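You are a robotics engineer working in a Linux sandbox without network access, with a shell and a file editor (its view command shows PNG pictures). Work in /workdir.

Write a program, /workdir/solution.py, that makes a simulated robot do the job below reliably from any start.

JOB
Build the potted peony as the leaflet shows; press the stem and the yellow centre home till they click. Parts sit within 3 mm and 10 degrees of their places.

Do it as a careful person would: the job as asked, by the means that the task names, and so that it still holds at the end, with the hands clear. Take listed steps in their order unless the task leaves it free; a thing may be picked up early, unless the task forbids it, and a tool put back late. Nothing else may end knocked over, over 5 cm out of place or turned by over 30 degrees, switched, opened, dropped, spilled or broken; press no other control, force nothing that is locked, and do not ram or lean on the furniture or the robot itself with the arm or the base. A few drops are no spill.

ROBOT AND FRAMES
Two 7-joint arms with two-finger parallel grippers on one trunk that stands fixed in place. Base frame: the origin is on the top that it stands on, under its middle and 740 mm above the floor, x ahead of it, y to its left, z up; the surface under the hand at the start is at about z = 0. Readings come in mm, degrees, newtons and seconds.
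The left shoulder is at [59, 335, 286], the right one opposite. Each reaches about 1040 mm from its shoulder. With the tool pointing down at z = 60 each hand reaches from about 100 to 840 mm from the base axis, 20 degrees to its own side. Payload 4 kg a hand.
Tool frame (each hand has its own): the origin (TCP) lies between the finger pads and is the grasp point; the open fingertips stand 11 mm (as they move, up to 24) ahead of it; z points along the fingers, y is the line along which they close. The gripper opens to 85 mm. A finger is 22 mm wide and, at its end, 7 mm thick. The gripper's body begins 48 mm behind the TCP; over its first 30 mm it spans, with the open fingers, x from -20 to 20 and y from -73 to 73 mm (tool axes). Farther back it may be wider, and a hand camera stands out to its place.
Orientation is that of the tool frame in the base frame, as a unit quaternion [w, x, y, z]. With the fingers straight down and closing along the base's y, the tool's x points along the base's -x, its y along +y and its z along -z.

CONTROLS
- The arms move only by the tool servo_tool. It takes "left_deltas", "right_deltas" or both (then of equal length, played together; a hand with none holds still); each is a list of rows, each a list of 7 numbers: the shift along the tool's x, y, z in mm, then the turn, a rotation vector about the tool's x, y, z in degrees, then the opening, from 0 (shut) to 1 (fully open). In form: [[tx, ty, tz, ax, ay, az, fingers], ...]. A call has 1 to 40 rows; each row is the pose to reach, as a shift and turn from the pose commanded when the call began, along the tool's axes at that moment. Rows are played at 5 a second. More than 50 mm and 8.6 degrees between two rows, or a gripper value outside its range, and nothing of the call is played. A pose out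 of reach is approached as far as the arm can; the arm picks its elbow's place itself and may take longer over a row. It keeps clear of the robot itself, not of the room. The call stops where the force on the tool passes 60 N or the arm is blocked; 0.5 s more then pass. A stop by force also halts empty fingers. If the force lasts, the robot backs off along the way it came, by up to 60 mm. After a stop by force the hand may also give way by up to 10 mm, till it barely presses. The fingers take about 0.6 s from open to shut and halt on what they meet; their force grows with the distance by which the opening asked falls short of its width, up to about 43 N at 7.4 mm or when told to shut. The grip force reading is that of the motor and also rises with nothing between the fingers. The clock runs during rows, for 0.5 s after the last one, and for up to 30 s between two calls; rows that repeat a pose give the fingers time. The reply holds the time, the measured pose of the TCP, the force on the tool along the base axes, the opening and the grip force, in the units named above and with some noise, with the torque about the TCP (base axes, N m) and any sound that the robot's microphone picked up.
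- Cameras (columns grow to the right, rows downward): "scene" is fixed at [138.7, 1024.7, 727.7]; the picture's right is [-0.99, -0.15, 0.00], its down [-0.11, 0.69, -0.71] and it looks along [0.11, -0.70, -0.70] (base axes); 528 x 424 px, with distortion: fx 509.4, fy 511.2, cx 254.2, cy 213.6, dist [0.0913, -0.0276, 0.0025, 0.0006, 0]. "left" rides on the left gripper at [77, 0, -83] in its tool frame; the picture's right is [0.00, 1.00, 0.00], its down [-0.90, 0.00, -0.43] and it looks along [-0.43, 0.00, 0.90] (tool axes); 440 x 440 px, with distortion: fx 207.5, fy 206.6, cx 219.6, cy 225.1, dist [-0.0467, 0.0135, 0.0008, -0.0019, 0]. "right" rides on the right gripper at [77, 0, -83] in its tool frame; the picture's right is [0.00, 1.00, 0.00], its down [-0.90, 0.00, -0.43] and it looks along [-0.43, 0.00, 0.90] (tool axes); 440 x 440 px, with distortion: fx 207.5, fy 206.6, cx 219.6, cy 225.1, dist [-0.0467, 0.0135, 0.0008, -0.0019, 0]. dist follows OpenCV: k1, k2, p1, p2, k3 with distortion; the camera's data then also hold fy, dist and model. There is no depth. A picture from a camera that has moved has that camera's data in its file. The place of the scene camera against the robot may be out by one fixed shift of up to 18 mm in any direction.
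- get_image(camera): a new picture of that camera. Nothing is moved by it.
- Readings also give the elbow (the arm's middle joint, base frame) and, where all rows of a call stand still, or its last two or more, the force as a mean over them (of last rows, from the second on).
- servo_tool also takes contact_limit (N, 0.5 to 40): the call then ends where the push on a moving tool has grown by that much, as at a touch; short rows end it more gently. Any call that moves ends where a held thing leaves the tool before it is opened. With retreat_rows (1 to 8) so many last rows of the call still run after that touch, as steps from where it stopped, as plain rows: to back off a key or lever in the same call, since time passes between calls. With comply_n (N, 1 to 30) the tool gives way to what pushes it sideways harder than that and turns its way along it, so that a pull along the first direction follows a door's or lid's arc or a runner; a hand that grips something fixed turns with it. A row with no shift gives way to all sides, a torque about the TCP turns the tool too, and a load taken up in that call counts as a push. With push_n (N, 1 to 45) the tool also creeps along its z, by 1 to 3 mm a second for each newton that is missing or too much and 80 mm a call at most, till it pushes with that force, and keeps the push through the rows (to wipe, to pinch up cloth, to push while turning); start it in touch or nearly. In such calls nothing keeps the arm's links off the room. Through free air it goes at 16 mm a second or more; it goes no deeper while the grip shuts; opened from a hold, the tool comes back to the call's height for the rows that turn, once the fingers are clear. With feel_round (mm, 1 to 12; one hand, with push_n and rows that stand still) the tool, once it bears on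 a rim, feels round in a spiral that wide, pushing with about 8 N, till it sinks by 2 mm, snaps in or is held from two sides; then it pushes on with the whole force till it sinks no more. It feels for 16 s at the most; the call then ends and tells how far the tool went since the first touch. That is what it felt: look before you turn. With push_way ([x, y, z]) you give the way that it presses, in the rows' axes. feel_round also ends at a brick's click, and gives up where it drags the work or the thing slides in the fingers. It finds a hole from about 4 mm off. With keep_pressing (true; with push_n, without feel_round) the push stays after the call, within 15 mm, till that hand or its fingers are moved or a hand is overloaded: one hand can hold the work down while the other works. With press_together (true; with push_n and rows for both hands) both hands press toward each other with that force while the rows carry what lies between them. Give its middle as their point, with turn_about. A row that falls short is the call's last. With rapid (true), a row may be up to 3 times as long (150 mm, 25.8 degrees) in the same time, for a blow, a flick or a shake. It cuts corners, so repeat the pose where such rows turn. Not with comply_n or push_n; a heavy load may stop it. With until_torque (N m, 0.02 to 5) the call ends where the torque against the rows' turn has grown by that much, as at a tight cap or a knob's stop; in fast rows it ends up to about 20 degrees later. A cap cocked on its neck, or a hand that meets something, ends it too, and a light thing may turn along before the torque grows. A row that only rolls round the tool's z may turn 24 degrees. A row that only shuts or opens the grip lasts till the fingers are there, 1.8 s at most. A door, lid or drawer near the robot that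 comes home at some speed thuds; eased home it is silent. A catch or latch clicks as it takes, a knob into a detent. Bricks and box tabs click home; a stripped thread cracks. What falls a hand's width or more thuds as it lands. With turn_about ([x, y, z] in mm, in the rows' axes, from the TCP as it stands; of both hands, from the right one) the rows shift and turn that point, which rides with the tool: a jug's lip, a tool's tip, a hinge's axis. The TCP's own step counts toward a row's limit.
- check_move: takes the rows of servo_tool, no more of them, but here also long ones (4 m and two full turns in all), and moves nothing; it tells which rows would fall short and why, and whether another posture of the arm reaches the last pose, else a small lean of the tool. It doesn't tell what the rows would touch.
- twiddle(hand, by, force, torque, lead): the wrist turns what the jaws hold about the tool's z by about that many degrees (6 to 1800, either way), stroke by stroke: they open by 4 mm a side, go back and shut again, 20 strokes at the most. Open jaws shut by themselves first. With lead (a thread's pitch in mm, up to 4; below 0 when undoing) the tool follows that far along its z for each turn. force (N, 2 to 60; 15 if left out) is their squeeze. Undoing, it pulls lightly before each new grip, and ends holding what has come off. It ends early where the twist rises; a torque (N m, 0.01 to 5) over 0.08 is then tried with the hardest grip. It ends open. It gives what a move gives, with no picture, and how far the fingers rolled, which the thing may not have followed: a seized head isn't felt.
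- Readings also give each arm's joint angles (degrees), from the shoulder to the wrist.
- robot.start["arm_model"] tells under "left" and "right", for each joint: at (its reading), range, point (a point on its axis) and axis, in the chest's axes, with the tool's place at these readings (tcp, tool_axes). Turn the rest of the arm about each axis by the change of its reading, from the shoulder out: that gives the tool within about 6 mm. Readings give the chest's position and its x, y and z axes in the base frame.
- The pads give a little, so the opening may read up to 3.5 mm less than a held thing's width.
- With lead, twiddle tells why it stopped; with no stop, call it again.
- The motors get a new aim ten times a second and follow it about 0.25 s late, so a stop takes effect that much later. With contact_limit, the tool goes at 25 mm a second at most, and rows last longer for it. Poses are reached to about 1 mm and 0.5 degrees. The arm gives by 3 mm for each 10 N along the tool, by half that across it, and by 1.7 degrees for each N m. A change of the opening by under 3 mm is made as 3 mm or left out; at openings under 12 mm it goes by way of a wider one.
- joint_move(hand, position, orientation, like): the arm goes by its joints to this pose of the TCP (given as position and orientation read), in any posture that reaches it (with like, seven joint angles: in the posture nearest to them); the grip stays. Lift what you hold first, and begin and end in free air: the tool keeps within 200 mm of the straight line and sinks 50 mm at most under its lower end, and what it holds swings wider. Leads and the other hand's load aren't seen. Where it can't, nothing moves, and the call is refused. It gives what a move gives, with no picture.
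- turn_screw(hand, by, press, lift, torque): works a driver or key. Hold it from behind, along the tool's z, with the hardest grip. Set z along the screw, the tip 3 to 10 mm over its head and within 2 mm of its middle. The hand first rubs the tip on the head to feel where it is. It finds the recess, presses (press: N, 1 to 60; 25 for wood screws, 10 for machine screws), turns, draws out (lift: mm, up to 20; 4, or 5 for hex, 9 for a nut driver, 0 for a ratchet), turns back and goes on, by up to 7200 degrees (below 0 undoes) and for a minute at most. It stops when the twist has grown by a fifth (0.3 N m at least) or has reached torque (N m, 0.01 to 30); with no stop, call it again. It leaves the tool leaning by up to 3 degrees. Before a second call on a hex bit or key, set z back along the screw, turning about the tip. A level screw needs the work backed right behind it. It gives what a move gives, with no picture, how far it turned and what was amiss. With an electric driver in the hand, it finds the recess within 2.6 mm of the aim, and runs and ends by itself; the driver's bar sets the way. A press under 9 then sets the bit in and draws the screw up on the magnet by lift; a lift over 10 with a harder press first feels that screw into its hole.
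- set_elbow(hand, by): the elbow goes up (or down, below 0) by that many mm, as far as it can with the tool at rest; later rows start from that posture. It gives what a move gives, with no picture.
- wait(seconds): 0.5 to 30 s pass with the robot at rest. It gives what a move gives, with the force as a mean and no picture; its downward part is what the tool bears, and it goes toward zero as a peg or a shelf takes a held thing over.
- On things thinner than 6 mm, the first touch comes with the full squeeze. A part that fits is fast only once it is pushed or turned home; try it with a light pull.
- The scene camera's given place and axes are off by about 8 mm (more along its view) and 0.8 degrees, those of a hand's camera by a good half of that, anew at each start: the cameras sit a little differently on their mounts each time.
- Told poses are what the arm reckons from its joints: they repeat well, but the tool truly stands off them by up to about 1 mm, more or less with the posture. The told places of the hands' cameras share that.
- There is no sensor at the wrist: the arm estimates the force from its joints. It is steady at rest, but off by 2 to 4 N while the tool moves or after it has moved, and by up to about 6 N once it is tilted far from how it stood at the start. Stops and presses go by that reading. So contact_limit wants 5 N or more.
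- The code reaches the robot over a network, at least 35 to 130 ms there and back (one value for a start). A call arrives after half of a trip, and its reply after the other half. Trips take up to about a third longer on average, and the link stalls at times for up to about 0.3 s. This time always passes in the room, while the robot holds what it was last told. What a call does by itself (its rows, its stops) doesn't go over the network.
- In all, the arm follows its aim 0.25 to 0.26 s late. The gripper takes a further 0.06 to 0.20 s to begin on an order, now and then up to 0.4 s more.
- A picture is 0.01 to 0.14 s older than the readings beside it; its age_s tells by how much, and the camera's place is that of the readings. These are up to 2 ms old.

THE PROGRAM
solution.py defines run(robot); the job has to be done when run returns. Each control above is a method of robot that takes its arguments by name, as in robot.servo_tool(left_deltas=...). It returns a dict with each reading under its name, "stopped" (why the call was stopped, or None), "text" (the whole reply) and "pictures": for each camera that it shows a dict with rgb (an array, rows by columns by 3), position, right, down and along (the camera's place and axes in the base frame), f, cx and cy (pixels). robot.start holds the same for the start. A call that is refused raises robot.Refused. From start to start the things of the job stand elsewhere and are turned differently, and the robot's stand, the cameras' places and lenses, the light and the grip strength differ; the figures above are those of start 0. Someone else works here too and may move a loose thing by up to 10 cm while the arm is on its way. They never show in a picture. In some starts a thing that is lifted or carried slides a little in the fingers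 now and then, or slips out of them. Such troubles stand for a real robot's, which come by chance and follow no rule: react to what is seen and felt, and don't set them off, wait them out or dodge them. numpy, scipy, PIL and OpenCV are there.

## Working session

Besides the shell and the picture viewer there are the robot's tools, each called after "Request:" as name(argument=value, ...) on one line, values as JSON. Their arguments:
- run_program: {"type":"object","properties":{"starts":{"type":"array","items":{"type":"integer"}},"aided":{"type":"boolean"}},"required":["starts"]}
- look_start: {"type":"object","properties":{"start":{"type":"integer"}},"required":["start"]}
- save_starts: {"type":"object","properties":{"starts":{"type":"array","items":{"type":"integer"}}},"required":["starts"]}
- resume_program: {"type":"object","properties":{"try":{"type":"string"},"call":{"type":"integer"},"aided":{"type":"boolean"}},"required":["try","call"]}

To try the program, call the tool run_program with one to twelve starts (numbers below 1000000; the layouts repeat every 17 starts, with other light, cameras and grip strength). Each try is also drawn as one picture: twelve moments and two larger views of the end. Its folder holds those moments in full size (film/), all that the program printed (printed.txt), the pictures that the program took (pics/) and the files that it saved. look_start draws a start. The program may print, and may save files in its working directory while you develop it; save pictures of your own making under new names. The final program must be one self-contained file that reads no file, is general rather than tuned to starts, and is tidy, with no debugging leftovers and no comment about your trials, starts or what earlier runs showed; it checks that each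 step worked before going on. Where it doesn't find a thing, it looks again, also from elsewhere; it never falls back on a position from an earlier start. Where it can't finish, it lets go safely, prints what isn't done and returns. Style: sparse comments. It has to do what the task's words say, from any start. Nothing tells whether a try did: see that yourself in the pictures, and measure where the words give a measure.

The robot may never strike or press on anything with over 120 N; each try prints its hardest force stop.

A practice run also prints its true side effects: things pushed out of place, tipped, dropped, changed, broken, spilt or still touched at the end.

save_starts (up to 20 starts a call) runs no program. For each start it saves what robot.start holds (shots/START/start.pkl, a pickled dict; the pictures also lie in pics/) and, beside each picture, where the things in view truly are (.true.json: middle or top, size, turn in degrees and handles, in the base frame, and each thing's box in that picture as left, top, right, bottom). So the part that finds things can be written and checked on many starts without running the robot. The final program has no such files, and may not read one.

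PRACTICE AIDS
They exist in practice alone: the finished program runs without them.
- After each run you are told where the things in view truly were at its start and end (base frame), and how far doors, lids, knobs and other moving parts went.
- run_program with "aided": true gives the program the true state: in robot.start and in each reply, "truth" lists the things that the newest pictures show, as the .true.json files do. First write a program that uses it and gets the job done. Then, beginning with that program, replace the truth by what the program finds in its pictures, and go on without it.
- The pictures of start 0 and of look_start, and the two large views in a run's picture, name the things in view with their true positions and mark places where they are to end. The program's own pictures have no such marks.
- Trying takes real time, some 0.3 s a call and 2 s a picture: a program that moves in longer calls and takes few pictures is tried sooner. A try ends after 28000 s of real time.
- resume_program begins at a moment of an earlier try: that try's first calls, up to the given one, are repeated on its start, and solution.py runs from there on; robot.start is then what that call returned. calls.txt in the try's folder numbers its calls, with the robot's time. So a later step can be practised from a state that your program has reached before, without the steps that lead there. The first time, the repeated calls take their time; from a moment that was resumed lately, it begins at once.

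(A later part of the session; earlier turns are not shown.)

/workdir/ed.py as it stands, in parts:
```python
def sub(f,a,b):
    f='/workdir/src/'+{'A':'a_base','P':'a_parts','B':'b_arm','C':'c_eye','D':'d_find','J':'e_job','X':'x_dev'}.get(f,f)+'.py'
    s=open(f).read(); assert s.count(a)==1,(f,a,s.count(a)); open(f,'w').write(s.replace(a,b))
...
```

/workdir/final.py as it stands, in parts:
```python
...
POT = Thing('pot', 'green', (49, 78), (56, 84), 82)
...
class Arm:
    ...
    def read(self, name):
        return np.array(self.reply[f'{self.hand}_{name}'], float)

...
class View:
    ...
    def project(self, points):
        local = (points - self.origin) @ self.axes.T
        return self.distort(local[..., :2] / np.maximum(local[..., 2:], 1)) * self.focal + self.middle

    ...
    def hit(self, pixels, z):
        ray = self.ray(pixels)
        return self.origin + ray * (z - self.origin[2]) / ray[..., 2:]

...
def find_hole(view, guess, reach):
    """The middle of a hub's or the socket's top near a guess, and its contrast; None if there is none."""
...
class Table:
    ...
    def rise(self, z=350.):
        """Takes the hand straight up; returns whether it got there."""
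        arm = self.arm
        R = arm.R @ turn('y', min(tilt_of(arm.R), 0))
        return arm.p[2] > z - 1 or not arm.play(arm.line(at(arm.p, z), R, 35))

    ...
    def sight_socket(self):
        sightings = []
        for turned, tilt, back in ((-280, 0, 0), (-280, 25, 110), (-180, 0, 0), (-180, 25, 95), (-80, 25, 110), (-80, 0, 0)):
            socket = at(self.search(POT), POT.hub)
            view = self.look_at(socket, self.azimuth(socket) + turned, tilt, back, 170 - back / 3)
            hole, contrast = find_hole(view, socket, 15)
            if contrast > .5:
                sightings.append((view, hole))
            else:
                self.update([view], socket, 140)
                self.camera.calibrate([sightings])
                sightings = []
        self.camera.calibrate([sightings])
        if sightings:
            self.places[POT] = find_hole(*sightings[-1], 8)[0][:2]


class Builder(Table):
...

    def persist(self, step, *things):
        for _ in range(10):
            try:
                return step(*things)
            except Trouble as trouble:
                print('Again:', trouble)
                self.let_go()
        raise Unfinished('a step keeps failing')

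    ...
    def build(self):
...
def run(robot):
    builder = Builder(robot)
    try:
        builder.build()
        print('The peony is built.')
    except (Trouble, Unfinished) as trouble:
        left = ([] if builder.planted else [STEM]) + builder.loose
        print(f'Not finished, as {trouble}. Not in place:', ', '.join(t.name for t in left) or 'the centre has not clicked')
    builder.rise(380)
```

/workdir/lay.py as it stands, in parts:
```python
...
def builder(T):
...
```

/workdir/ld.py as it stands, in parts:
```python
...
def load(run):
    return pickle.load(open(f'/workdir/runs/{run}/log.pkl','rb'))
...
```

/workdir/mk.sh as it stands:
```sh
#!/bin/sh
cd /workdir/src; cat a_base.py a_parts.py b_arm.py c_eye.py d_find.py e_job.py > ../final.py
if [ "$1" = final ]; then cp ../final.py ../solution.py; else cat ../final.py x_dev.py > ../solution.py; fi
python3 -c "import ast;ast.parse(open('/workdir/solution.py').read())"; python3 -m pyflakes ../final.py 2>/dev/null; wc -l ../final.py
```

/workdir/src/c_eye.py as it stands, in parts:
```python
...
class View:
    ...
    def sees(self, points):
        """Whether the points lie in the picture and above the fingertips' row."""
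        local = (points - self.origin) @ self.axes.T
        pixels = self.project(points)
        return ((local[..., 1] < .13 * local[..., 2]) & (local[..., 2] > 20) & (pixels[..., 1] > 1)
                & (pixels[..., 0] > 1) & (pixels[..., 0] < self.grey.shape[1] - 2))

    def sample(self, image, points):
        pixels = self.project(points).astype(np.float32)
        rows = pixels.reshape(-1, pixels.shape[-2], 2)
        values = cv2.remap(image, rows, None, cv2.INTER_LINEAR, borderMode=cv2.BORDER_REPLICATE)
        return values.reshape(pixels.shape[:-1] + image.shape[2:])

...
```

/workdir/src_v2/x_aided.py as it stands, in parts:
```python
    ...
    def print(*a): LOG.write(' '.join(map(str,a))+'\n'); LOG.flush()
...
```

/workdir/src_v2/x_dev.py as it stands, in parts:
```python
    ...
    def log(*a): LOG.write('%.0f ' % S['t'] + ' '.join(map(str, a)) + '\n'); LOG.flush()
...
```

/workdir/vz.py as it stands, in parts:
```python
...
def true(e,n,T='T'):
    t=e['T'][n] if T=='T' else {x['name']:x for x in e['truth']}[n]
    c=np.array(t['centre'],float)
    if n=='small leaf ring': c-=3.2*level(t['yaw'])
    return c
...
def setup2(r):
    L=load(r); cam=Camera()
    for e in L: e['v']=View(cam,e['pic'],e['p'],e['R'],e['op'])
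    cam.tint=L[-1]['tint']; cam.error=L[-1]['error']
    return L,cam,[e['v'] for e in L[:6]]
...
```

```bash
cd /workdir; grep -v heading runs/027_start246/log.txt | sed -n 12,60p | cut -c1-220; echo;  grep -v heading runs/027_start206/log.txt | tail -36 | cut -c1-220
```

```text
120   feel True short 155.6 z 282.6 thread
121   follow 0.39 [ 0. -0. -0. -0. -0.]
132   feel True short 3.4 z 130.4 thread
137   threaded True
148   feel False short -0.4 z 36.6 pick
151 picked stem sleeve [239.  424.5] w 16.6 tilt 35 foot [13.1  0.  35.8] pic 26
155   follow 0.27 [0. 0. 0. 0. 0.]
155   stem [376.4 378.2] pic 28
159   follow 0.27 [-3.2  0.3  1.9 -9.9  3.6]
164   feel True short 136.7 z 286.8 thread
165   follow 0.41 [ -4.    0.3   2.  -12.9   6.3]
170   feel True short 137.3 z 287.0 thread
171   follow 0.37 [ -4.    0.3   2.  -12.9   6.3]
175   feel True short 137.2 z 286.9 thread
177 PRINT Again: the stem sleeve does not go over the tip
184   feel True short 4.7 z 36.5 let_go
199   feel False short 0.1 z 37.1 pick
201 picked stem sleeve [237.8 424.1] w 16.6 tilt 35 foot [12.9  0.  36.3] pic 34
206   follow 0.25 [0. 0. 0. 0. 0.]
206   stem [376.5 378.5] pic 36
209   follow 0.20 [0. 0. 0. 0. 0.]
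219   feel True short 3.1 z 153.2 thread
224   threaded True
229   joint_move [ 61.8   9.7   0.  138.4 -13.1  38.5 -44.7] [118.7 128.4 128.5]
229    -> [60.0, 9.8, -1.9, 138.4, -12.2, 38.3, -45.4]
238   feel False short -0.4 z 35.9 pick
241 picked small leaf ring [152.8 124.6] w 16.6 tilt 30 foot [14.2  0.  33.4] pic 40
248   follow 0.47 [0. 0. 0. 0. 0.]
248   stem [376.3 378.1] pic 42
252   follow 0.51 [0. 0. 0. 0. 0.]
258   feel True short 3.0 z 182.0 thread
263   threaded True
266   joint_move [-40.1  11.2   0.  133.7 -12.9  41.2 -46.9] [267.8 446.1 136.3]
266    -> [-36.7, 11.1, 4.1, 133.8, -13.7, 41.4, -45.5]
276   feel True short 1.6 z 52.5 pick
278 picked calyx [262.9 480.8] w 18.1 tilt 30 foot [23.5  0.  47.4] pic 46
283   follow 0.58 [0. 0. 0. 0. 0.]
283   stem [376. 379.] pic 48
287   follow 0.64 [0. 0. 0. 0. 0.]
291   !! [376.5, 381.5, 287.0] 0.0 stopped in row 5 (left hand): the held thing left the tool; the commanded pose is now the measured one []
291 PRINT Again: stopped in row 5 (left hand): the held thing left the tool; the commanded pose is now the measured one
304   feel True short 33.2 z 223.8 stack_height
305   stack 198.18276366210327
305   mounted True
312   joint_move [ 28.7  32.2   0.  102.1   4.1  55.   16.7] [419.1 154.7 117.3]
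312    -> [28.2, 32.2, -0.3, 102.0, 4.4, 55.1, 16.9]
322   feel False short 0.9 z 30.5 pick
325 picked large petal ring [442.  126.8] w 18.1 tilt 30 foot [11.5  0.  28.1] pic 52
333   follow 0.38 [0. 0. 0. 0. 0.]

363 picked small petal ring [159.1 431.2] w 17.2 tilt 30 foot [12.   0.  29.9] pic 55
368   follow 0.46 [0. 0. 0. 0. 0.]
368   stem [345.2 383.9] pic 57
370   follow 0.31 [0. 0. 0. 0. 0.]
377   feel True short 3.1 z 250.0 thread
380   threaded True
385   joint_move [-71.4  15.1   0.  134.4 -13.7  36.8 -45.4] [178.3 542.6 116.2]
385    -> [-73.4, 15.3, -2.2, 134.4, -12.8, 36.6, -46.4]
392   feel False short 1.0 z 28.2 pick
395 picked tiny petal ring [157.1 569.1] w 53.6 tilt 30 foot [11.5  0.  26.2] pic 61
401   follow 0.43 [0. 0. 0. 0. 0.]
401   stem [345.3 384.4] pic 63
404   follow 0.27 [-3.4  1.3  1.3 -1.3  4.1]
410   feel True short 11.7 z 275.7 thread
411 PRINT Again: the tiny petal ring does not go over the tip
418   feel True short 3.0 z 26.4 let_go
434   feel False short 0.4 z 27.6 pick
437 picked tiny petal ring [157.8 571.8] w 53.2 tilt 30 foot [11.7  0.  25.4] pic 67
442   follow 0.51 [0. 0. 0. 0. 0.]
442   stem [345.2 383.7] pic 69
446   follow 0.42 [0. 0. 0. 0. 0.]
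451   feel False short 0.7 z 264.5 thread
454   threaded False
455   mounted True
463   joint_move [ 54.5 -25.8   0.  115.3  -0.1 100.2  -0.5] [105.6 265.3 362.7]
463    -> [51.8, -25.9, -0.9, 115.1, -0.2, 100.4, 1.7]
475   feel False short 0.9 z 36.8 pick
478 picked yellow centre [131.  238.2] w 23.9 tilt 30 foot [11.6  0.  36.1] pic 74
487   follow 0.35 [0. 0. 0. 0. 0.]
487   stem [344.9 384.2] pic 76
489   follow 0.38 [0. 0. 0. 0. 0.]
493   !! [346.1, 392.0, 276.8] 23.9 stopped in row 5 (left hand): the force on the tool changed by as much as was asked; the commanded pose now li ['heard: snap']
493   feel True short 4.7 z 276.8 thread
496   threaded True
498   mounted True
498 PRINT The peony is built.
```

```bash
cd /workdir; ./mk.sh; rm -rf runs/00* runs/010* runs/011*; ls runs | wc -l
```

```text
1492 ../final.py
60
```

Request:
run_program(starts=[209,201,212,235,244,251,230,252], aided=true)

```text
start 209: the program ran to its end; ended at 526 s after 415 calls; force stops 0; side effects: none; picture: runs/028_start209/film.png
truly, at the start (base frame, mm): mossy clay pot middle [427.0, 192.0, 41.0], turned -177.0 degrees; large leaf ring middle [425.0, 470.0, 11.0], turned -89.0 degrees; green stem sleeve middle [420.0, -114.0, 15.0], turned 75.0 degrees; small leaf ring middle [292.0, -30.0, 11.0], turned -48.0 degrees; green calyx middle [284.0, 350.0, 15.0], turned -98.0 degrees; large petal ring middle [448.0, 44.0, 13.0], turned -112.0 degrees; medium petal ring middle [215.0, 125.0, 14.0], turned 51.0 degrees; small petal ring middle [231.0, 480.0, 14.0], turned 173.0 degrees; tiny petal ring middle [287.0, 237.0, 12.0], turned 176.0 degrees; flower stem middle [406.0, 307.0, 104.0], turned -77.0 degrees; yellow flower centre middle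 [482.0, 326.0, 13.0], turned 112.0 degrees; teal succulent middle [350.0, -197.0, 25.0], turned -16.0 degrees; red berry cluster middle [428.0, -197.0, 26.0], turned 58.0 degrees; teal succulent middle [272.0, -197.0, 25.0], turned -90.0 degrees; drilled board middle [350.0, -235.0, 9.0], turned -90.0 degrees; drilled block middle [406.0, 307.0, 17.0], turned -77.0 degrees
truly, at the end (base frame, mm): mossy clay pot middle [427.0, 191.0, 41.0], turned -177.0 degrees; large leaf ring middle [427.0, 190.0, 105.0], turned -83.0 degrees; green stem sleeve middle [427.0, 190.0, 131.0], turned 77.0 degrees; small leaf ring middle [431.0, 190.0, 157.0], turned -3.0 degrees; green calyx middle [427.0, 190.0, 183.0], turned 167.0 degrees; large petal ring middle [429.0, 189.0, 211.0], turned -22.0 degrees; medium petal ring middle [427.0, 190.0, 222.0], turned 116.0 degrees; small petal ring middle [427.0, 190.0, 232.0], turned 116.0 degrees; tiny petal ring middle [428.0, 190.0, 240.0], turned -19.0 degrees; yellow flower centre middle [427.0, 191.0, 253.0], turned 74.0 degrees; peony leaflet middle [641.0, 260.0, 133.0], turned -88.0 degrees; drilled block middle [406.0, 307.0, 17.0], turned -77.0 degrees; wreath ring middle [385.0, -491.0, 13.0], turned -90.0 degrees; drilled board middle [350.0, -745.0, 9.0], turned -90.0 degrees
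Again: stopped in row 3 (left hand): the held thing left the tool; the commanded pose is now the measured one
The peony is built.

start 201: the program ran to its end; ended at 451 s after 350 calls; force stops 0; side effects: none; picture: runs/028_start201/film.png
truly, at the start (base frame, mm): mossy clay pot middle [263.0, 217.0, 41.0], turned -75.0 degrees; large leaf ring middle [371.0, 498.0, 11.0], turned -17.0 degrees; green stem sleeve middle [196.0, 317.0, 15.0], turned 72.0 degrees; small leaf ring middle [417.0, 56.0, 11.0], turned 90.0 degrees; green calyx middle [64.0, 169.0, 15.0], turned -93.0 degrees; large petal ring middle [235.0, -69.0, 13.0], turned -156.0 degrees; medium petal ring middle [155.0, 74.0, 14.0], turned 87.0 degrees; small petal ring middle [143.0, 468.0, 14.0], turned -62.0 degrees; tiny petal ring middle [228.0, 566.0, 12.0], turned -7.0 degrees; flower stem middle [405.0, 322.0, 104.0], turned -92.0 degrees; yellow flower centre middle [125.0, 252.0, 13.0], turned -27.0 degrees; peony leaflet middle [594.0, 220.0, 133.0], turned -90.0 degrees; drilled block middle [405.0, 322.0, 17.0], turned -92.0 degrees; red berry cluster middle [378.0, -247.0, 26.0], turned 58.0 degrees; teal succulent middle [300.0, -247.0, 25.0], turned -16.0 degrees; teal succulent middle [222.0, -247.0, 25.0], turned -90.0 degrees
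truly, at the end (base frame, mm): mossy clay pot middle [263.0, 217.0, 41.0], turned -75.0 degrees; large leaf ring middle [263.0, 217.0, 105.0], turned 75.0 degrees; green stem sleeve middle [263.0, 217.0, 131.0], turned 48.0 degrees; small leaf ring middle [260.0, 215.0, 157.0], turned -142.0 degrees; green calyx middle [263.0, 217.0, 183.0], turned -23.0 degrees; large petal ring middle [262.0, 215.0, 211.0], turned -113.0 degrees; medium petal ring middle [263.0, 217.0, 222.0], turned 144.0 degrees; small petal ring middle [263.0, 217.0, 232.0], turned -49.0 degrees; tiny petal ring middle [263.0, 217.0, 240.0], turned 105.0 degrees; yellow flower centre middle [263.0, 217.0, 253.0], turned 119.0 degrees; wreath ring middle [335.0, -541.0, 13.0], turned -90.0 degrees; drilled block middle [405.0, 322.0, 17.0], turned -92.0 degrees; drilled board middle [300.0, -795.0, 9.0], turned -90.0 degrees; peony leaflet middle [594.0, 220.0, 133.0], turned -90.0 degrees; pine cone middle [222.0, -323.0, 30.0], turned -53.0 degrees; cream rose middle [300.0, -323.0, 26.0], turned 21.0 degrees
The peony is built.

start 212: the program ran to its end; ended at 476 s after 367 calls; force stops 0; side effects: none; picture: runs/028_start212/film.png
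truly, at the start (base frame, mm): mossy clay pot middle [377.0, 377.0, 41.0], turned -105.0 degrees; large leaf ring middle [380.0, 650.0, 11.0], turned 80.0 degrees; green stem sleeve middle [239.0, 424.0, 15.0], turned 80.0 degrees; small leaf ring middle [150.0, 123.0, 11.0], turned -161.0 degrees; green calyx middle [263.0, 480.0, 15.0], turned -170.0 degrees; large petal ring middle [445.0, 126.0, 13.0], turned 0.0 degrees; medium petal ring middle [283.0, 237.0, 14.0], turned -2.0 degrees; small petal ring middle [154.0, 659.0, 14.0], turned -73.0 degrees; tiny petal ring middle [397.0, 239.0, 12.0], turned 100.0 degrees; flower stem middle [383.0, 504.0, 104.0], turned -104.0 degrees; yellow flower centre middle [478.0, 257.0, 13.0], turned 102.0 degrees; teal succulent middle [350.0, -97.0, 25.0], turned -16.0 degrees; red berry cluster middle [428.0, -97.0, 26.0], turned 58.0 degrees; drilled block middle [383.0, 504.0, 17.0], turned -104.0 degrees; teal succulent middle [272.0, -97.0, 25.0], turned -90.0 degrees; drilled board middle [350.0, -135.0, 9.0], turned -90.0 degrees
truly, at the end (base frame, mm): mossy clay pot middle [377.0, 377.0, 41.0], turned -105.0 degrees; large leaf ring middle [376.0, 376.0, 105.0], turned 172.0 degrees; green stem sleeve middle [377.0, 377.0, 131.0], turned 83.0 degrees; small leaf ring middle [378.0, 373.0, 157.0], turned -80.0 degrees; green calyx middle [376.0, 376.0, 183.0], turned 171.0 degrees; large petal ring middle [376.0, 378.0, 211.0], turned 143.0 degrees; medium petal ring middle [376.0, 376.0, 222.0], turned 102.0 degrees; small petal ring middle [376.0, 376.0, 232.0], turned -132.0 degrees; tiny petal ring middle [376.0, 376.0, 240.0], turned -79.0 degrees; yellow flower centre middle [377.0, 377.0, 253.0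], turned -56.0 degrees; drilled block middle [383.0, 504.0, 17.0], turned -104.0 degrees; drilled board middle [350.0, -645.0, 9.0], turned -90.0 degrees; peony leaflet middle [628.0, 336.0, 133.0], turned -90.0 degrees; wreath ring middle [385.0, -391.0, 13.0], turned -90.0 degrees
The peony is built.

start 235: the program ran to its end; ended at 447 s after 362 calls; force stops 0; side effects: none; picture: runs/028_start235/film.png
truly, at the start (base frame, mm): mossy clay pot middle [263.0, 217.0, 41.0], turned -75.0 degrees; large leaf ring middle [371.0, 498.0, 11.0], turned -17.0 degrees; green stem sleeve middle [196.0, 317.0, 15.0], turned 72.0 degrees; small leaf ring middle [417.0, 56.0, 11.0], turned 90.0 degrees; green calyx middle [64.0, 169.0, 15.0], turned -93.0 degrees; large petal ring middle [235.0, -69.0, 13.0], turned -156.0 degrees; medium petal ring middle [155.0, 74.0, 14.0], turned 87.0 degrees; small petal ring middle [143.0, 468.0, 14.0], turned -62.0 degrees; tiny petal ring middle [228.0, 566.0, 12.0], turned -7.0 degrees; flower stem middle [405.0, 322.0, 104.0], turned -92.0 degrees; yellow flower centre middle [125.0, 252.0, 13.0], turned -27.0 degrees; peony leaflet middle [594.0, 220.0, 133.0], turned -90.0 degrees; red berry cluster middle [378.0, -247.0, 26.0], turned 58.0 degrees; teal succulent middle [300.0, -247.0, 25.0], turned -16.0 degrees; teal succulent middle [222.0, -247.0, 25.0], turned -90.0 degrees; drilled block middle [405.0, 322.0, 17.0], turned -92.0 degrees
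truly, at the end (base frame, mm): mossy clay pot middle [263.0, 217.0, 41.0], turned -75.0 degrees; large leaf ring middle [262.0, 217.0, 105.0], turned 75.0 degrees; green stem sleeve middle [263.0, 218.0, 131.0], turned 48.0 degrees; small leaf ring middle [259.0, 216.0, 157.0], turned -150.0 degrees; green calyx middle [263.0, 217.0, 183.0], turned -23.0 degrees; large petal ring middle [261.0, 216.0, 211.0], turned -114.0 degrees; medium petal ring middle [263.0, 217.0, 222.0], turned 146.0 degrees; small petal ring middle [263.0, 217.0, 232.0], turned -48.0 degrees; tiny petal ring middle [262.0, 218.0, 240.0], turned 111.0 degrees; yellow flower centre middle [263.0, 217.0, 253.0], turned -40.0 degrees; wreath ring middle [335.0, -541.0, 13.0], turned -90.0 degrees; drilled block middle [405.0, 322.0, 17.0], turned -92.0 degrees; drilled board middle [300.0, -795.0, 9.0], turned -90.0 degrees; peony leaflet middle [594.0, 220.0, 133.0], turned -90.0 degrees; pine cone middle [222.0, -323.0, 30.0], turned -53.0 degrees; cream rose middle [300.0, -323.0, 26.0], turned 21.0 degrees
Again: the yellow centre is not between the fingers
Again: the yellow centre is not where it was
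The peony is built.

start 244: the program ran to its end; ended at 441 s after 346 calls; force stops 0; side effects: none; picture: runs/028_start244/film.png
truly, at the start (base frame, mm): mossy clay pot middle [444.0, 305.0, 41.0], turned -33.0 degrees; large leaf ring middle [383.0, 641.0, 11.0], turned -175.0 degrees; green stem sleeve middle [212.0, 461.0, 15.0], turned 49.0 degrees; small leaf ring middle [183.0, 15.0, 11.0], turned -16.0 degrees; green calyx middle [202.0, 392.0, 15.0], turned -88.0 degrees; large petal ring middle [451.0, 63.0, 13.0], turned -174.0 degrees; medium petal ring middle [272.0, 247.0, 14.0], turned 45.0 degrees; small petal ring middle [171.0, 559.0, 14.0], turned 153.0 degrees; tiny petal ring middle [286.0, 432.0, 12.0], turned -174.0 degrees; flower stem middle [418.0, 508.0, 104.0], turned -89.0 degrees; yellow flower centre middle [126.0, 657.0, 13.0], turned -119.0 degrees; teal succulent middle [350.0, -97.0, 25.0], turned -16.0 degrees; red berry cluster middle [428.0, -97.0, 26.0], turned 58.0 degrees; teal succulent middle [272.0, -97.0, 25.0], turned -90.0 degrees; drilled board middle [350.0, -135.0, 9.0], turned -90.0 degrees; cream rose middle [350.0, -173.0, 26.0], turned 21.0 degrees
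truly, at the end (base frame, mm): mossy clay pot middle [444.0, 305.0, 41.0], turned -33.0 degrees; large leaf ring middle [444.0, 305.0, 105.0], turned -88.0 degrees; green stem sleeve middle [444.0, 305.0, 131.0], turned 43.0 degrees; small leaf ring middle [446.0, 307.0, 157.0], turned 58.0 degrees; large petal ring middle [444.0, 302.0, 211.0], turned -84.0 degrees; medium petal ring middle [444.0, 304.0, 222.0], turned 151.0 degrees; small petal ring middle [444.0, 304.0, 232.0], turned 87.0 degrees; tiny petal ring middle [443.0, 305.0, 240.0], turned 166.0 degrees; yellow flower centre middle [444.0, 305.0, 253.0], turned 165.0 degrees; peony leaflet middle [646.0, 349.0, 133.0], turned -89.0 degrees; drilled board middle [350.0, -645.0, 9.0], turned -90.0 degrees; drilled block middle [418.0, 508.0, 17.0], turned -89.0 degrees; wreath ring middle [385.0, -391.0, 13.0], turned -90.0 degrees
The peony is built.

start 251: the program ran to its end; ended at 523 s after 372 calls; force stops 0; side effects: none; picture: runs/028_start251/film.png
truly, at the start (base frame, mm): mossy clay pot middle [360.0, 351.0, 41.0], turned 106.0 degrees; large leaf ring middle [434.0, 638.0, 11.0], turned -78.0 degrees; green stem sleeve middle [217.0, 341.0, 15.0], turned -101.0 degrees; small leaf ring middle [117.0, 97.0, 11.0], turned 78.0 degrees; green calyx middle [471.0, 389.0, 15.0], turned 2.0 degrees; large petal ring middle [496.0, 53.0, 13.0], turned -127.0 degrees; medium petal ring middle [318.0, 201.0, 14.0], turned 156.0 degrees; small petal ring middle [153.0, 544.0, 14.0], turned -167.0 degrees; tiny petal ring middle [498.0, 296.0, 12.0], turned -92.0 degrees; flower stem middle [379.0, 491.0, 104.0], turned -106.0 degrees; yellow flower centre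 middle [278.0, 474.0, 13.0], turned -90.0 degrees; drilled block middle [379.0, 491.0, 17.0], turned -106.0 degrees; teal succulent middle [350.0, -97.0, 25.0], turned -16.0 degrees; red berry cluster middle [428.0, -97.0, 26.0], turned 58.0 degrees; peony leaflet middle [645.0, 398.0, 133.0], turned -91.0 degrees; teal succulent middle [272.0, -97.0, 25.0], turned -90.0 degrees
truly, at the end (base frame, mm): mossy clay pot middle [360.0, 352.0, 41.0], turned 106.0 degrees; large leaf ring middle [360.0, 352.0, 105.0], turned -134.0 degrees; small leaf ring middle [357.0, 352.0, 157.0], turned 168.0 degrees; large petal ring middle [360.0, 354.0, 211.0], turned 99.0 degrees; medium petal ring middle [360.0, 351.0, 222.0], turned -110.0 degrees; small petal ring middle [360.0, 352.0, 232.0], turned 140.0 degrees; tiny petal ring middle [359.0, 352.0, 240.0], turned 93.0 degrees; yellow flower centre middle [360.0, 352.0, 253.0], turned -135.0 degrees; drilled board middle [350.0, -645.0, 9.0], turned -90.0 degrees; drilled block middle [379.0, 491.0, 17.0], turned -106.0 degrees; peony leaflet middle [645.0, 398.0, 133.0], turned -91.0 degrees; wreath ring middle [385.0, -391.0, 13.0], turned -90.0 degrees
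Again: the large leaf ring is not between the fingers
Again: the large leaf ring is not where it was
The peony is built.

start 230: the program ran to its end; ended at 503 s after 375 calls; force stops 0; side effects: none; picture: runs/028_start230/film.png
truly, at the start (base frame, mm): mossy clay pot middle [397.0, 246.0, 41.0], turned 46.0 degrees; large leaf ring middle [440.0, 536.0, 11.0], turned -169.0 degrees; green stem sleeve middle [391.0, -7.0, 15.0], turned -95.0 degrees; small leaf ring middle [230.0, -65.0, 11.0], turned 110.0 degrees; green calyx middle [229.0, 481.0, 15.0], turned -37.0 degrees; large petal ring middle [463.0, 81.0, 13.0], turned -84.0 degrees; medium petal ring middle [168.0, 90.0, 14.0], turned -127.0 degrees; small petal ring middle [114.0, 508.0, 14.0], turned -112.0 degrees; tiny petal ring middle [257.0, 315.0, 12.0], turned -74.0 degrees; flower stem middle [358.0, 397.0, 104.0], turned -99.0 degrees; yellow flower centre middle [257.0, 203.0, 13.0], turned 39.0 degrees; drilled block middle [358.0, 397.0, 17.0], turned -99.0 degrees; teal succulent middle [350.0, -197.0, 25.0], turned -16.0 degrees; red berry cluster middle [428.0, -197.0, 26.0], turned 58.0 degrees; teal succulent middle [272.0, -197.0, 25.0], turned -90.0 degrees; drilled board middle [350.0, -235.0, 9.0], turned -90.0 degrees
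truly, at the end (base frame, mm): mossy clay pot middle [397.0, 246.0, 41.0], turned 46.0 degrees; large leaf ring middle [397.0, 247.0, 105.0], turned -57.0 degrees; green stem sleeve middle [396.0, 246.0, 131.0], turned 9.0 degrees; small leaf ring middle [393.0, 248.0, 157.0], turned 164.0 degrees; green calyx middle [397.0, 247.0, 183.0], turned -85.0 degrees; large petal ring middle [398.0, 248.0, 211.0], turned 54.0 degrees; medium petal ring middle [397.0, 247.0, 222.0], turned -54.0 degrees; small petal ring middle [397.0, 246.0, 232.0], turned 167.0 degrees; tiny petal ring middle [397.0, 245.0, 240.0], turned -92.0 degrees; yellow flower centre middle [397.0, 246.0, 253.0], turned -172.0 degrees; peony leaflet middle [644.0, 270.0, 133.0], turned -90.0 degrees; drilled block middle [358.0, 397.0, 17.0], turned -99.0 degrees; wreath ring middle [385.0, -491.0, 13.0], turned -90.0 degrees; drilled board middle [350.0, -745.0, 9.0], turned -90.0 degrees
Again: the large petal ring is not between the fingers
Again: the large petal ring is not where it was
The peony is built.

start 252: the program ran to its end; ended at 421 s after 334 calls; force stops 0; side effects: none; picture: runs/028_start252/film.png
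truly, at the start (base frame, mm): mossy clay pot middle [263.0, 217.0, 41.0], turned -75.0 degrees; large leaf ring middle [371.0, 498.0, 11.0], turned -17.0 degrees; green stem sleeve middle [196.0, 317.0, 15.0], turned 72.0 degrees; small leaf ring middle [417.0, 56.0, 11.0], turned 90.0 degrees; green calyx middle [64.0, 169.0, 15.0], turned -93.0 degrees; large petal ring middle [235.0, -69.0, 13.0], turned -156.0 degrees; medium petal ring middle [155.0, 74.0, 14.0], turned 87.0 degrees; small petal ring middle [143.0, 468.0, 14.0], turned -62.0 degrees; tiny petal ring middle [228.0, 566.0, 12.0], turned -7.0 degrees; flower stem middle [405.0, 322.0, 104.0], turned -92.0 degrees; yellow flower centre middle [125.0, 252.0, 13.0], turned -27.0 degrees; drilled block middle [405.0, 322.0, 17.0], turned -92.0 degrees; red berry cluster middle [378.0, -247.0, 26.0], turned 58.0 degrees; teal succulent middle [300.0, -247.0, 25.0], turned -16.0 degrees; peony leaflet middle [594.0, 220.0, 133.0], turned -90.0 degrees; teal succulent middle [222.0, -247.0, 25.0], turned -90.0 degrees
truly, at the end (base frame, mm): mossy clay pot middle [263.0, 217.0, 41.0], turned -75.0 degrees; large leaf ring middle [264.0, 218.0, 105.0], turned 76.0 degrees; small leaf ring middle [261.0, 215.0, 157.0], turned -139.0 degrees; large petal ring middle [262.0, 216.0, 211.0], turned -115.0 degrees; medium petal ring middle [263.0, 218.0, 222.0], turned 148.0 degrees; small petal ring middle [263.0, 218.0, 232.0], turned -47.0 degrees; tiny petal ring middle [263.0, 218.0, 240.0], turned 106.0 degrees; yellow flower centre middle [263.0, 217.0, 253.0], turned 119.0 degrees; wreath ring middle [335.0, -541.0, 13.0], turned -90.0 degrees; drilled block middle [405.0, 322.0, 17.0], turned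 -92.0 degrees; drilled board middle [300.0, -795.0, 9.0], turned -90.0 degrees; peony leaflet middle [594.0, 220.0, 133.0], turned -90.0 degrees; pine cone middle [222.0, -323.0, 30.0], turned -53.0 degrees; cream rose middle [300.0, -323.0, 26.0], turned 21.0 degrees
The peony is built.
```

```bash
cd /workdir; cat > w26.py <<'E'
from vz import *
import glob,sys,os
runs=sorted(os.path.basename(os.path.dirname(f)) for pat in sys.argv[1:] for f in glob.glob(f'runs/{pat}*/log.pkl'))
for r in runs:
    L=load(r); H={}
    for e in L:
        for t in e['truth'] or []:
            if t['name'] in ('peony leaflet','drilled block','wreath ring'):
                k=(tuple(t['centre']),t['yaw'])
                if k not in H.setdefault(t['name'],[]): H[t['name']].append(k)
    print(r,{k:v for k,v in H.items() if len(v)>1 or 'leaflet' in k}); del L
E
python3 w26.py 028; grep -v heading runs/028_start209/log.txt | grep -B6 -A22 'left the tool' | cut -c1-200 | head -50
```

```text
028_start201 {'peony leaflet': [((594.0, 220.0, 133.0), -90.0)]}
028_start209 {'peony leaflet': [((641.0, 260.0, 133.0), -88.0)]}
028_start212 {'peony leaflet': [((628.0, 336.0, 133.0), -90.0)]}
028_start230 {'peony leaflet': [((644.0, 270.0, 133.0), -90.0)]}
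028_start235 {'peony leaflet': [((594.0, 220.0, 133.0), -90.0)]}
028_start244 {'peony leaflet': [((646.0, 349.0, 133.0), -89.0)]}
028_start251 {'peony leaflet': [((645.0, 398.0, 133.0), -91.0)]}
028_start252 {'peony leaflet': [((594.0, 220.0, 133.0), -90.0)]}
188   follow 0.37 [0. 0. 0. 0. 0.]
188   stem [428.  190.9] pic 33
191   follow 0.37 [0. 0. 0. 0. 0.]
200   feel True short 3.1 z 182.5 thread
205   threaded True
216   feel True short 1.7 z 52.6 pick
218   !! [286.6, 353.0, 88.1] 0.0 stopped in row 3 (left hand): the held thing left the tool; the commanded pose is now the measured one []
218 PRINT Again: stopped in row 3 (left hand): the held thing left the tool; the commanded pose is now the measured one
251   examine calyx [319.8 351.1] (array([317.7, 351.1]), 352, 57) pic 46 [([317.0, 352.0, 15.0], 64)]
264   feel False short 0.3 z 38.8 grip_fallen
267   gripped at 33 to -24 op 51.5
275   set_elbow 61 [ -7.  42. -61. 114.  41.  46.  42.] -> [ 16.  29. -22. 115.   4.  37.  78.] rise 55 shift 0.5 dt 2.2
284   feel True short 4.4 z 39.6 set_down
286   grip 62 62.0 [ 434.  -55.   40. -282.  -24.] [ 17.  52. -37. 100.   9.  45. 106.]
289   set down [300. -30.]
299   examine calyx [300. -30.] (array([301.2, -29.2]), 8, 0) pic 49 [([301.0, -29.0, 15.0], 0)]
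310   feel False short 1.5 z 52.4 pick
313 picked calyx [301.6 -29.1] w 16.7 tilt 30 foot [22.6  0.  47.9] pic 52
318   follow 0.36 [-0.1  0.1  0.  -0.1 -0.1]
318   stem [428. 191.] pic 54
320   follow 0.38 [-0.2  0.3  0.1 -0.2 -0.1]
329   feel True short 3.1 z 220.9 thread
333   threaded True
345   feel False short 1.4 z 31.0 pick
348 picked large petal ring [449.7  44.5] w 16.7 tilt 30 foot [12.4  0.  28.4] pic 58
354   follow 0.25 [0. 0. 0. 0. 0.]
354   stem [427.9 190.7] pic 60
357   follow 0.26 [-0.   0.1  0.   0.   0. ]
364   feel True short 3.3 z 229.1 thread
368   threaded True
```

```bash
cd /workdir; ls v | head -50; cat start0/pics/000_scene.json | head -30; ls start0/pics; python3 - <<'E'
import json
T=json.load(open('shots/0/pics/000_scene.true.json'))
print(json.dumps(T)[:2500])
E
```

```text
a.png
after.txt
b.png
before.txt
h.png
m.png
m2.png
{"position": [138.7, 1024.7, 727.7], "right": [-0.9882, -0.1531, 0.0], "down": [-0.1074, 0.6935, -0.7124], "along": [0.1091, -0.704, -0.7018], "f": 509.4, "cx": 254.2, "cy": 213.6, "fy": 511.2, "dist": [0.0913, -0.0276, 0.0025, 0.0006, 0], "model": "radial", "age_s": 0.053}000_left.json
000_left.png
000_right.json
000_right.png
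000_scene.json
000_scene.png
{"time_s": 0.0, "things": [{"name": "mossy clay pot", "centre": [349.0, 380.0, 41.0], "size": [110.0, 110.0, 82.0], "yaw": -93.0, "tilt": 0, "foot_top_z": [0.0, 82.0], "box": [177, 189, 235, 251]}, {"name": "large leaf ring", "centre": [403.0, 634.0, 11.0], "size": [144.0, 144.0, 22.0], "yaw": -87.0, "tilt": 0, "foot_top_z": [0.0, 22.0], "box": [94, 309, 184, 392]}, {"name": "green stem sleeve", "centre": [224.0, 341.0, 15.0], "size": [17.0, 17.0, 30.0], "yaw": 153.0, "tilt": 0, "foot_top_z": [0.0, 30.0], "box": [271, 214, 281, 232]}, {"name": "small leaf ring", "centre": [197.0, 136.0, 11.0], "size": [99.0, 92.0, 22.0], "yaw": 89.0, "tilt": 0, "foot_top_z": [0.0, 22.0], "box": [281, 149, 322, 176]}, {"name": "green calyx", "centre": [161.0, 355.0, 15.0], "size": [52.0, 45.0, 30.0], "yaw": 33.0, "tilt": 0, "foot_top_z": [0.0, 30.0], "box": [296, 218, 320, 241]}, {"name": "large petal ring", "centre": [565.0, 92.0, 13.0], "size": [111.0, 113.0, 26.0], "yaw": 142.0, "tilt": 0, "foot_top_z": [0.0, 26.0], "box": [122, 116, 170, 146]}, {"name": "medium petal ring", "centre": [378.0, 214.0, 14.0], "size": [97.0, 91.0, 28.0], "yaw": -3.0, "tilt": 0, "foot_top_z": [0.0, 28.0], "box": [190, 157, 234, 187]}, {"name": "small petal ring", "centre": [90.0, 595.0, 14.0], "size": [78.0, 73.0, 28.0], "yaw": -110.0, "tilt": 0, "foot_top_z": [0.0, 28.0], "box": [316, 324, 368, 370]}, {"name": "tiny petal ring", "centre": [177.0, 454.0, 12.0], "size": [53.0, 54.0, 24.0], "yaw": -169.0, "tilt": 0, "foot_top_z": [0.0, 24.0], "box": [279, 257, 309, 284]}, {"name": "flower stem", "centre": [417.0, 503.0, 104.0], "size": [16.0, 16.0, 195.0], "yaw": -103.0, "tilt": 0, "foot_top_z": [6.0, 201.0], "box": [133, 199, 158, 274]}, {"name": "yellow flower centre", "centre":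 [250.0, 263.0, 13.0], "size": [24.0, 24.0, 26.0], "yaw": 38.0, "tilt": 0, "foot_top_z": [0.0, 27.0], "box": [262, 188, 274, 204]}, {"name": "teal succulent", "centre": [350.0, -97.0, 25.0], "size": [50.0, 50.0, 41.0], "yaw": -16.0, "tilt": 0, "foot_top_z": [4.0, 45.0], "box": [240, 85, 259, 99]}, {"name": "red berry cluster", "centre": [428.0, -97.0, 26.0], "size": [49.0, 49.0, 44.0], "yaw": 58.0, "tilt": 0, "foot_top_z": [4.0, 48.0], "box": [210, 82, 229, 97]}, {"name": "teal succulent", "centre": [272.0, -97.0, 25.0], "size": [50.0, 50.0, 41.0], "yaw": -90.0, "tilt": 0, "foot_top_z": [4.0, 45.0], "box": [271, 88, 290, 100]}, {"name": "drilled block", "centre": [417.0, 503.0, 17.0], "size": [60.0, 60.0, 34.0], "yaw":
```

View /workdir/start0/pics/000_scene.png

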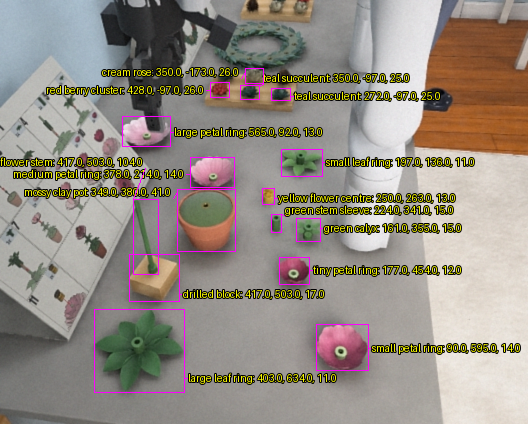

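```bash
cd /workdir; cat > t.py <<'E'
from vz import *
L,cam,S=setup2('028_start252')
c=np.array([594.,220.,133.]); up=np.array([.447,0,.894])
us,vs=np.arange(235,-235,-.33),np.arange(165,-165,-.33)
best=None
for off in (-4,):
    g=c+[off,0,0]+us[None,:,None]*np.array([0,1,0])+vs[:,None,None]*up
    tot=0;w=1e-12
    for e in L:
        v=e['v']; d=g-v.origin; r=np.linalg.norm(d,axis=-1)
        res=np.abs(d@np.array([.894,0,-.447]))/r/r**2*1e5
        s=v.sees(g)*res**5
        if e['op']<60 and e['built']>0 and 'look' not in e['tag']: continue
        if s.max()==0: continue
        tot=tot+s[...,None]*v.sample(v.rgb,g); w=w+s
    cv2.imwrite('v/a.png',(tot/w[...,None])[...,::-1].clip(0,255).astype(np.uint8))
E
python3 t.py
```

```text
(no output)
```

View /workdir/v/a.png

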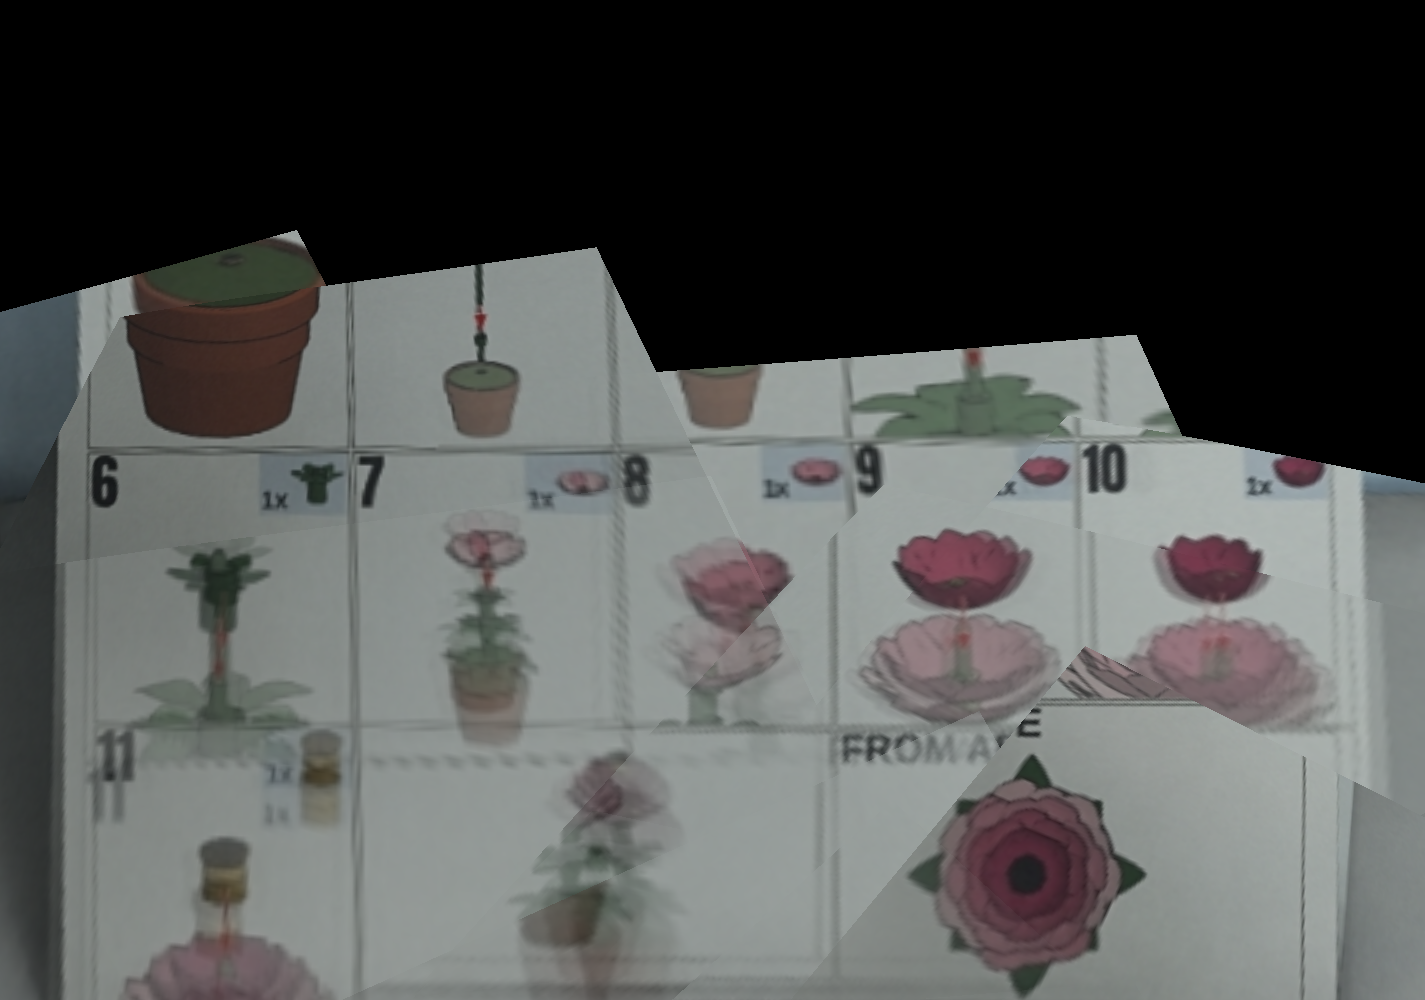

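```bash
cd /workdir; cat mk.sh; cat src/x_dev.py | head -70; cat > t.py <<'E'
from ed import *
sub('J',"""    def persist(self, step, *things):
        for _ in range(10):
            try:
                return step(*things)
            except Trouble as trouble:
""","""    def persist(self, step, *things):
        \"\"\"Repeats a step until it works; a fit that breaks down on a poor picture counts as a failure.\"\"\"
        for _ in range(10):
            try:
                return step(*things)
            except (Trouble, ValueError, cv2.error) as trouble:
""")
sub('J',"""        if sightings:
            self.places[POT] = find_hole(*sightings[-1], 8)[0][:2]
""","""        if sightings:
            self.places[POT] = sightings[-1][0].hit(pixel, POT.hub)[:2]
""")
sub('J',"""                sightings.append((view, hole))
            else:""","""                sightings.append((view, hole))
                pixel = view.project(hole)
            else:""")
sub('J',"""        builder.build()
        print('The peony is built.')
""","""        builder.build()
        builder.rise(380)
        print('The peony is built.')
""")
sub('J',"""'the centre has not clicked')
    builder.rise(380)
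""","""'the centre has not clicked')
""")
E
python3 t.py; tail -14 src/e_job.py; python3 -m pyflakes final.py 2>&1 | head; awk 'length>130' final.py | wc -l;  awk 'length>120' final.py | wc -l
```

```text
#!/bin/sh
cd /workdir/src; cat a_base.py a_parts.py b_arm.py c_eye.py d_find.py e_job.py > ../final.py
if [ "$1" = final ]; then cp ../final.py ../solution.py; else cat ../final.py x_dev.py > ../solution.py; fi
python3 -c "import ast;ast.parse(open('/workdir/solution.py').read())"; python3 -m pyflakes ../final.py 2>/dev/null; wc -l ../final.py


import pickle, sys, time, traceback
np.set_printoptions(precision=1, suppress=True, linewidth=200)
_print = print
TN={'stem':'flower stem','stem sleeve':'green stem sleeve','calyx':'green calyx','yellow centre':'yellow flower centre'}
_run = run
def run(robot):
    global print
    LOG = open('log.txt', 'w'); pics = []; T = {t['name']: t for t in robot.start.get('truth', [])}; S = {'t': 0}
    def log(*a): LOG.write('%.0f ' % S['t'] + ' '.join(map(str, a)) + '\n'); LOG.flush()
    def print(*a): _print(*a); log('PRINT', *a)
    note = Arm.note
    gi = robot.get_image
    def look2(self):
        r = gi(camera='left'); pic = r['pictures']['left']
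        for t in r.get('truth', []): T[t['name']] = t
        f = sys._getframe(1); tag = f.f_code.co_name + '/' + f.f_back.f_code.co_name
        pics.append(dict(tag=tag, pic=pic, p=self.arm.p, R=self.arm.R, op=self.arm.opening, truth=r.get('truth'), T=dict(T), t=S['t'], error=self.camera.error.copy(), tint=self.camera.tint, built=len(self.built), places={k.name: v for k, v in self.places.items()}))
        return View(self.camera, pic, self.arm.p, self.arm.R, self.arm.opening)
    Builder.look = look2
    def note2(self, r):
        S['t'] = r['t']; h = [l for l in r['text'].split('\n') if l.startswith('heard')]
        if 'short' in r['text'] or 'reach' in r['text']: log('  ??', [l[:150] for l in r['text'].split('\n') if 'short' in l or 'reach' in l])
        if r['stopped'] and 'changed by as much' not in r['stopped'] or h: log('  !!', r[self.hand + '_position'], r[self.hand + '_opening'], (r['stopped'] or '')[:110], h)
        return note(self, r)
    Arm.note = note2
    def wrapm(cls, name, show):
        f = getattr(cls, name)
        def g(self, *a, **k):
            r = f(self, *a, **k); show(self, r, *a, **k); return r
        setattr(cls, name, g)
    def ch(self, h, poses, o, op, pref):
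        P = poses(h)
        if sys._getframe(2).f_code.co_name != 'set_down': log('  heading rel %d room %d clear %d' % (h - bearing(poses(0)[0][0] - self.arm.shoulder), min(self.arm.posture(*x)[1] for x in P), min(self.arm.clearance(*x, o, op) for x in P)))
    wrapm(Builder, 'choose', ch)
    wrapm(Builder, 'prepare', lambda s, r: log('prepared', s.camera.error, {k.name[:11]: v.round().tolist() for k, v in s.places.items()}, len(s.leaflets), len(s.clutter), s.arm.wall))
    wrapm(Builder, 'pick', lambda s, r, t: log('picked', t.name, s.places[t], 'w', r.width, 'tilt %.0f' % r.tilt, 'foot', r.foot, 'pic', len(pics)))
    wrapm(Builder, 'aim', lambda s, r, h: log('  stem', s.places[POT], 'pic', len(pics)))
    wrapm(Builder, 'aim_stem', lambda s, r, *a: log('  socket', r, 'pic', len(pics)))
    wrapm(Builder, 'thread', lambda s, r, h: log('  threaded', r))
    wrapm(Builder, 'is_mounted', lambda s, r, h: log('  mounted', r))
    wrapm(Builder, 'stack_height', lambda s, r: log('  stack', r))
    wrapm(Builder, 'examine', lambda s, r, t, p: log('  examine', t.name, p, r and (r.place, round(r.toward), round(r.slant)), 'pic', len(pics), [(x['centre'], x['tilt']) for x in T.values() if x['name'] == TN.get(t.name, t.name)]))
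    wrapm(Builder, 'grip_fallen', lambda s, r, t: log('  gripped at %.0f to %.0f op %.1f' % (tilt_of(s.arm.R), r[0], s.arm.opening)))
    wrapm(Builder, 'set_down', lambda s, r, *a: log('  set down', r))
    wrapm(Arm, 'grip', lambda s, r, o: s.p[2] < 200 and not -5 < tilt_of(s.R) < 36 and log('  grip', round(o), s.opening, s.polar(s.p, s.R).round(), s.read('joint angles').round()))
    robot.T = T
    jm = robot.joint_move
    def jm2(**k):
        log('  joint_move', np.array(k['like']), np.array(k['position'])); r = jm(**k); log('   ->', r['left_joint angles']); return r
    robot.joint_move = jm2
    se = robot.set_elbow
    def se2(**k):
        a = sys._getframe(1).f_locals['self']; b = (a.read('joint angles'), a.read('elbow')[2], a.p); t0 = S['t']; r = se(**k)
        log('  set_elbow %.0f' % k['by'], b[0].round(), '->', np.round(r[a.hand + '_joint angles']), 'rise %.0f shift %.1f dt %.1f' % (r[a.hand + '_elbow'][2] - b[1], np.linalg.norm(r[a.hand + '_position'] - b[2]), r['t'] - t0)); return r
    robot.set_elbow = se2
    wrapm(Hold, 'follow', lambda s, r, v: log('  follow %.2f' % r, s.slide))
    wrapm(Arm, 'feel', lambda s, r, p, *a, **k: log('  feel', r, 'short %.1f' % (s.p[2] - p[2]), 'z %.1f' % s.p[2], sys._getframe(2).f_code.co_name))
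    wrapm(Arm, 'press', lambda s, r, *a: log('  press', r, s.p[2], s.read('wrist_force')))
    try: _run(robot)
    except Exception: print(traceback.format_exc())
    pickle.dump(pics, open('log.pkl', 'wb'))
            self.persist(self.mount, thing)
        if 'snap' not in self.arm.heard:
            self.persist(self.press_centre)


def run(robot):
    builder = Builder(robot)
    try:
        builder.build()
        builder.rise(380)
        print('The peony is built.')
    except (Trouble, Unfinished) as trouble:
        left = ([] if builder.planted else [STEM]) + builder.loose
        print(f'Not finished, as {trouble}. Not in place:', ', '.join(t.name for t in left) or 'the centre has not clicked')
python3.13: No module named pyflakes
0
14
```

```bash
cd /workdir; cat > mk.sh <<'E'
#!/bin/sh
cd /workdir/src; cat a_base.py a_parts.py b_arm.py c_eye.py d_find.py e_job.py | python3 -c "import re,sys;sys.stdout.write(re.sub(r'\n{4,}','\n\n\n',sys.stdin.read()))" > ../final.py
if [ "$1" = final ]; then cp ../final.py ../solution.py; else cat ../final.py x_dev.py > ../solution.py; fi
python3 -c "import ast;ast.parse(open('/workdir/solution.py').read())"; wc -l ../final.py
E
./mk.sh; cat > lint.py <<'E'
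import ast,re,builtins
s=open('final.py').read(); t=ast.parse(s)
names=set()
for n in ast.walk(t):
    if isinstance(n,(ast.FunctionDef,ast.ClassDef)): names.add(n.name)
    if isinstance(n,ast.Name) and isinstance(n.ctx,ast.Store): names.add(n.id)
    if isinstance(n,ast.Attribute) and isinstance(n.ctx,ast.Store): names.add(n.attr)
    if isinstance(n,ast.alias): names.add(n.asname or n.name)
    if isinstance(n,ast.arg): names.add(n.arg)
print('once:',[k for k in names if len(re.findall(r'\b%s\b'%k,s))<2])
print('undefined:',{n.id for n in ast.walk(t) if isinstance(n,ast.Name) and n.id not in names and not hasattr(builtins,n.id)})
for f in ast.walk(t):
    if isinstance(f,ast.FunctionDef):
        st={n.id for n in ast.walk(f) if isinstance(n,ast.Name) and isinstance(n.ctx,ast.Store)}|{a.arg for a in f.args.args}
        ld={n.id for n in ast.walk(f) if isinstance(n,ast.Name) and isinstance(n.ctx,ast.Load)}
        if st-ld-{'_','self'}: print(f.name,st-ld-{'_','self'})
print([(i+1,len(l)) for i,l in enumerate(s.split('\n')) if len(l)>120])
E
python3 lint.py
```

```text
1492 ../final.py
once: []
undefined: {'trouble', 'refusal'}
surface {'radius'}
contrast {'clear'}
[(526, 121), (727, 126), (799, 129), (878, 122), (915, 124), (995, 124), (1092, 126), (1097, 125), (1159, 123), (1166, 130), (1332, 122), (1372, 121), (1425, 126), (1492, 124)]
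```

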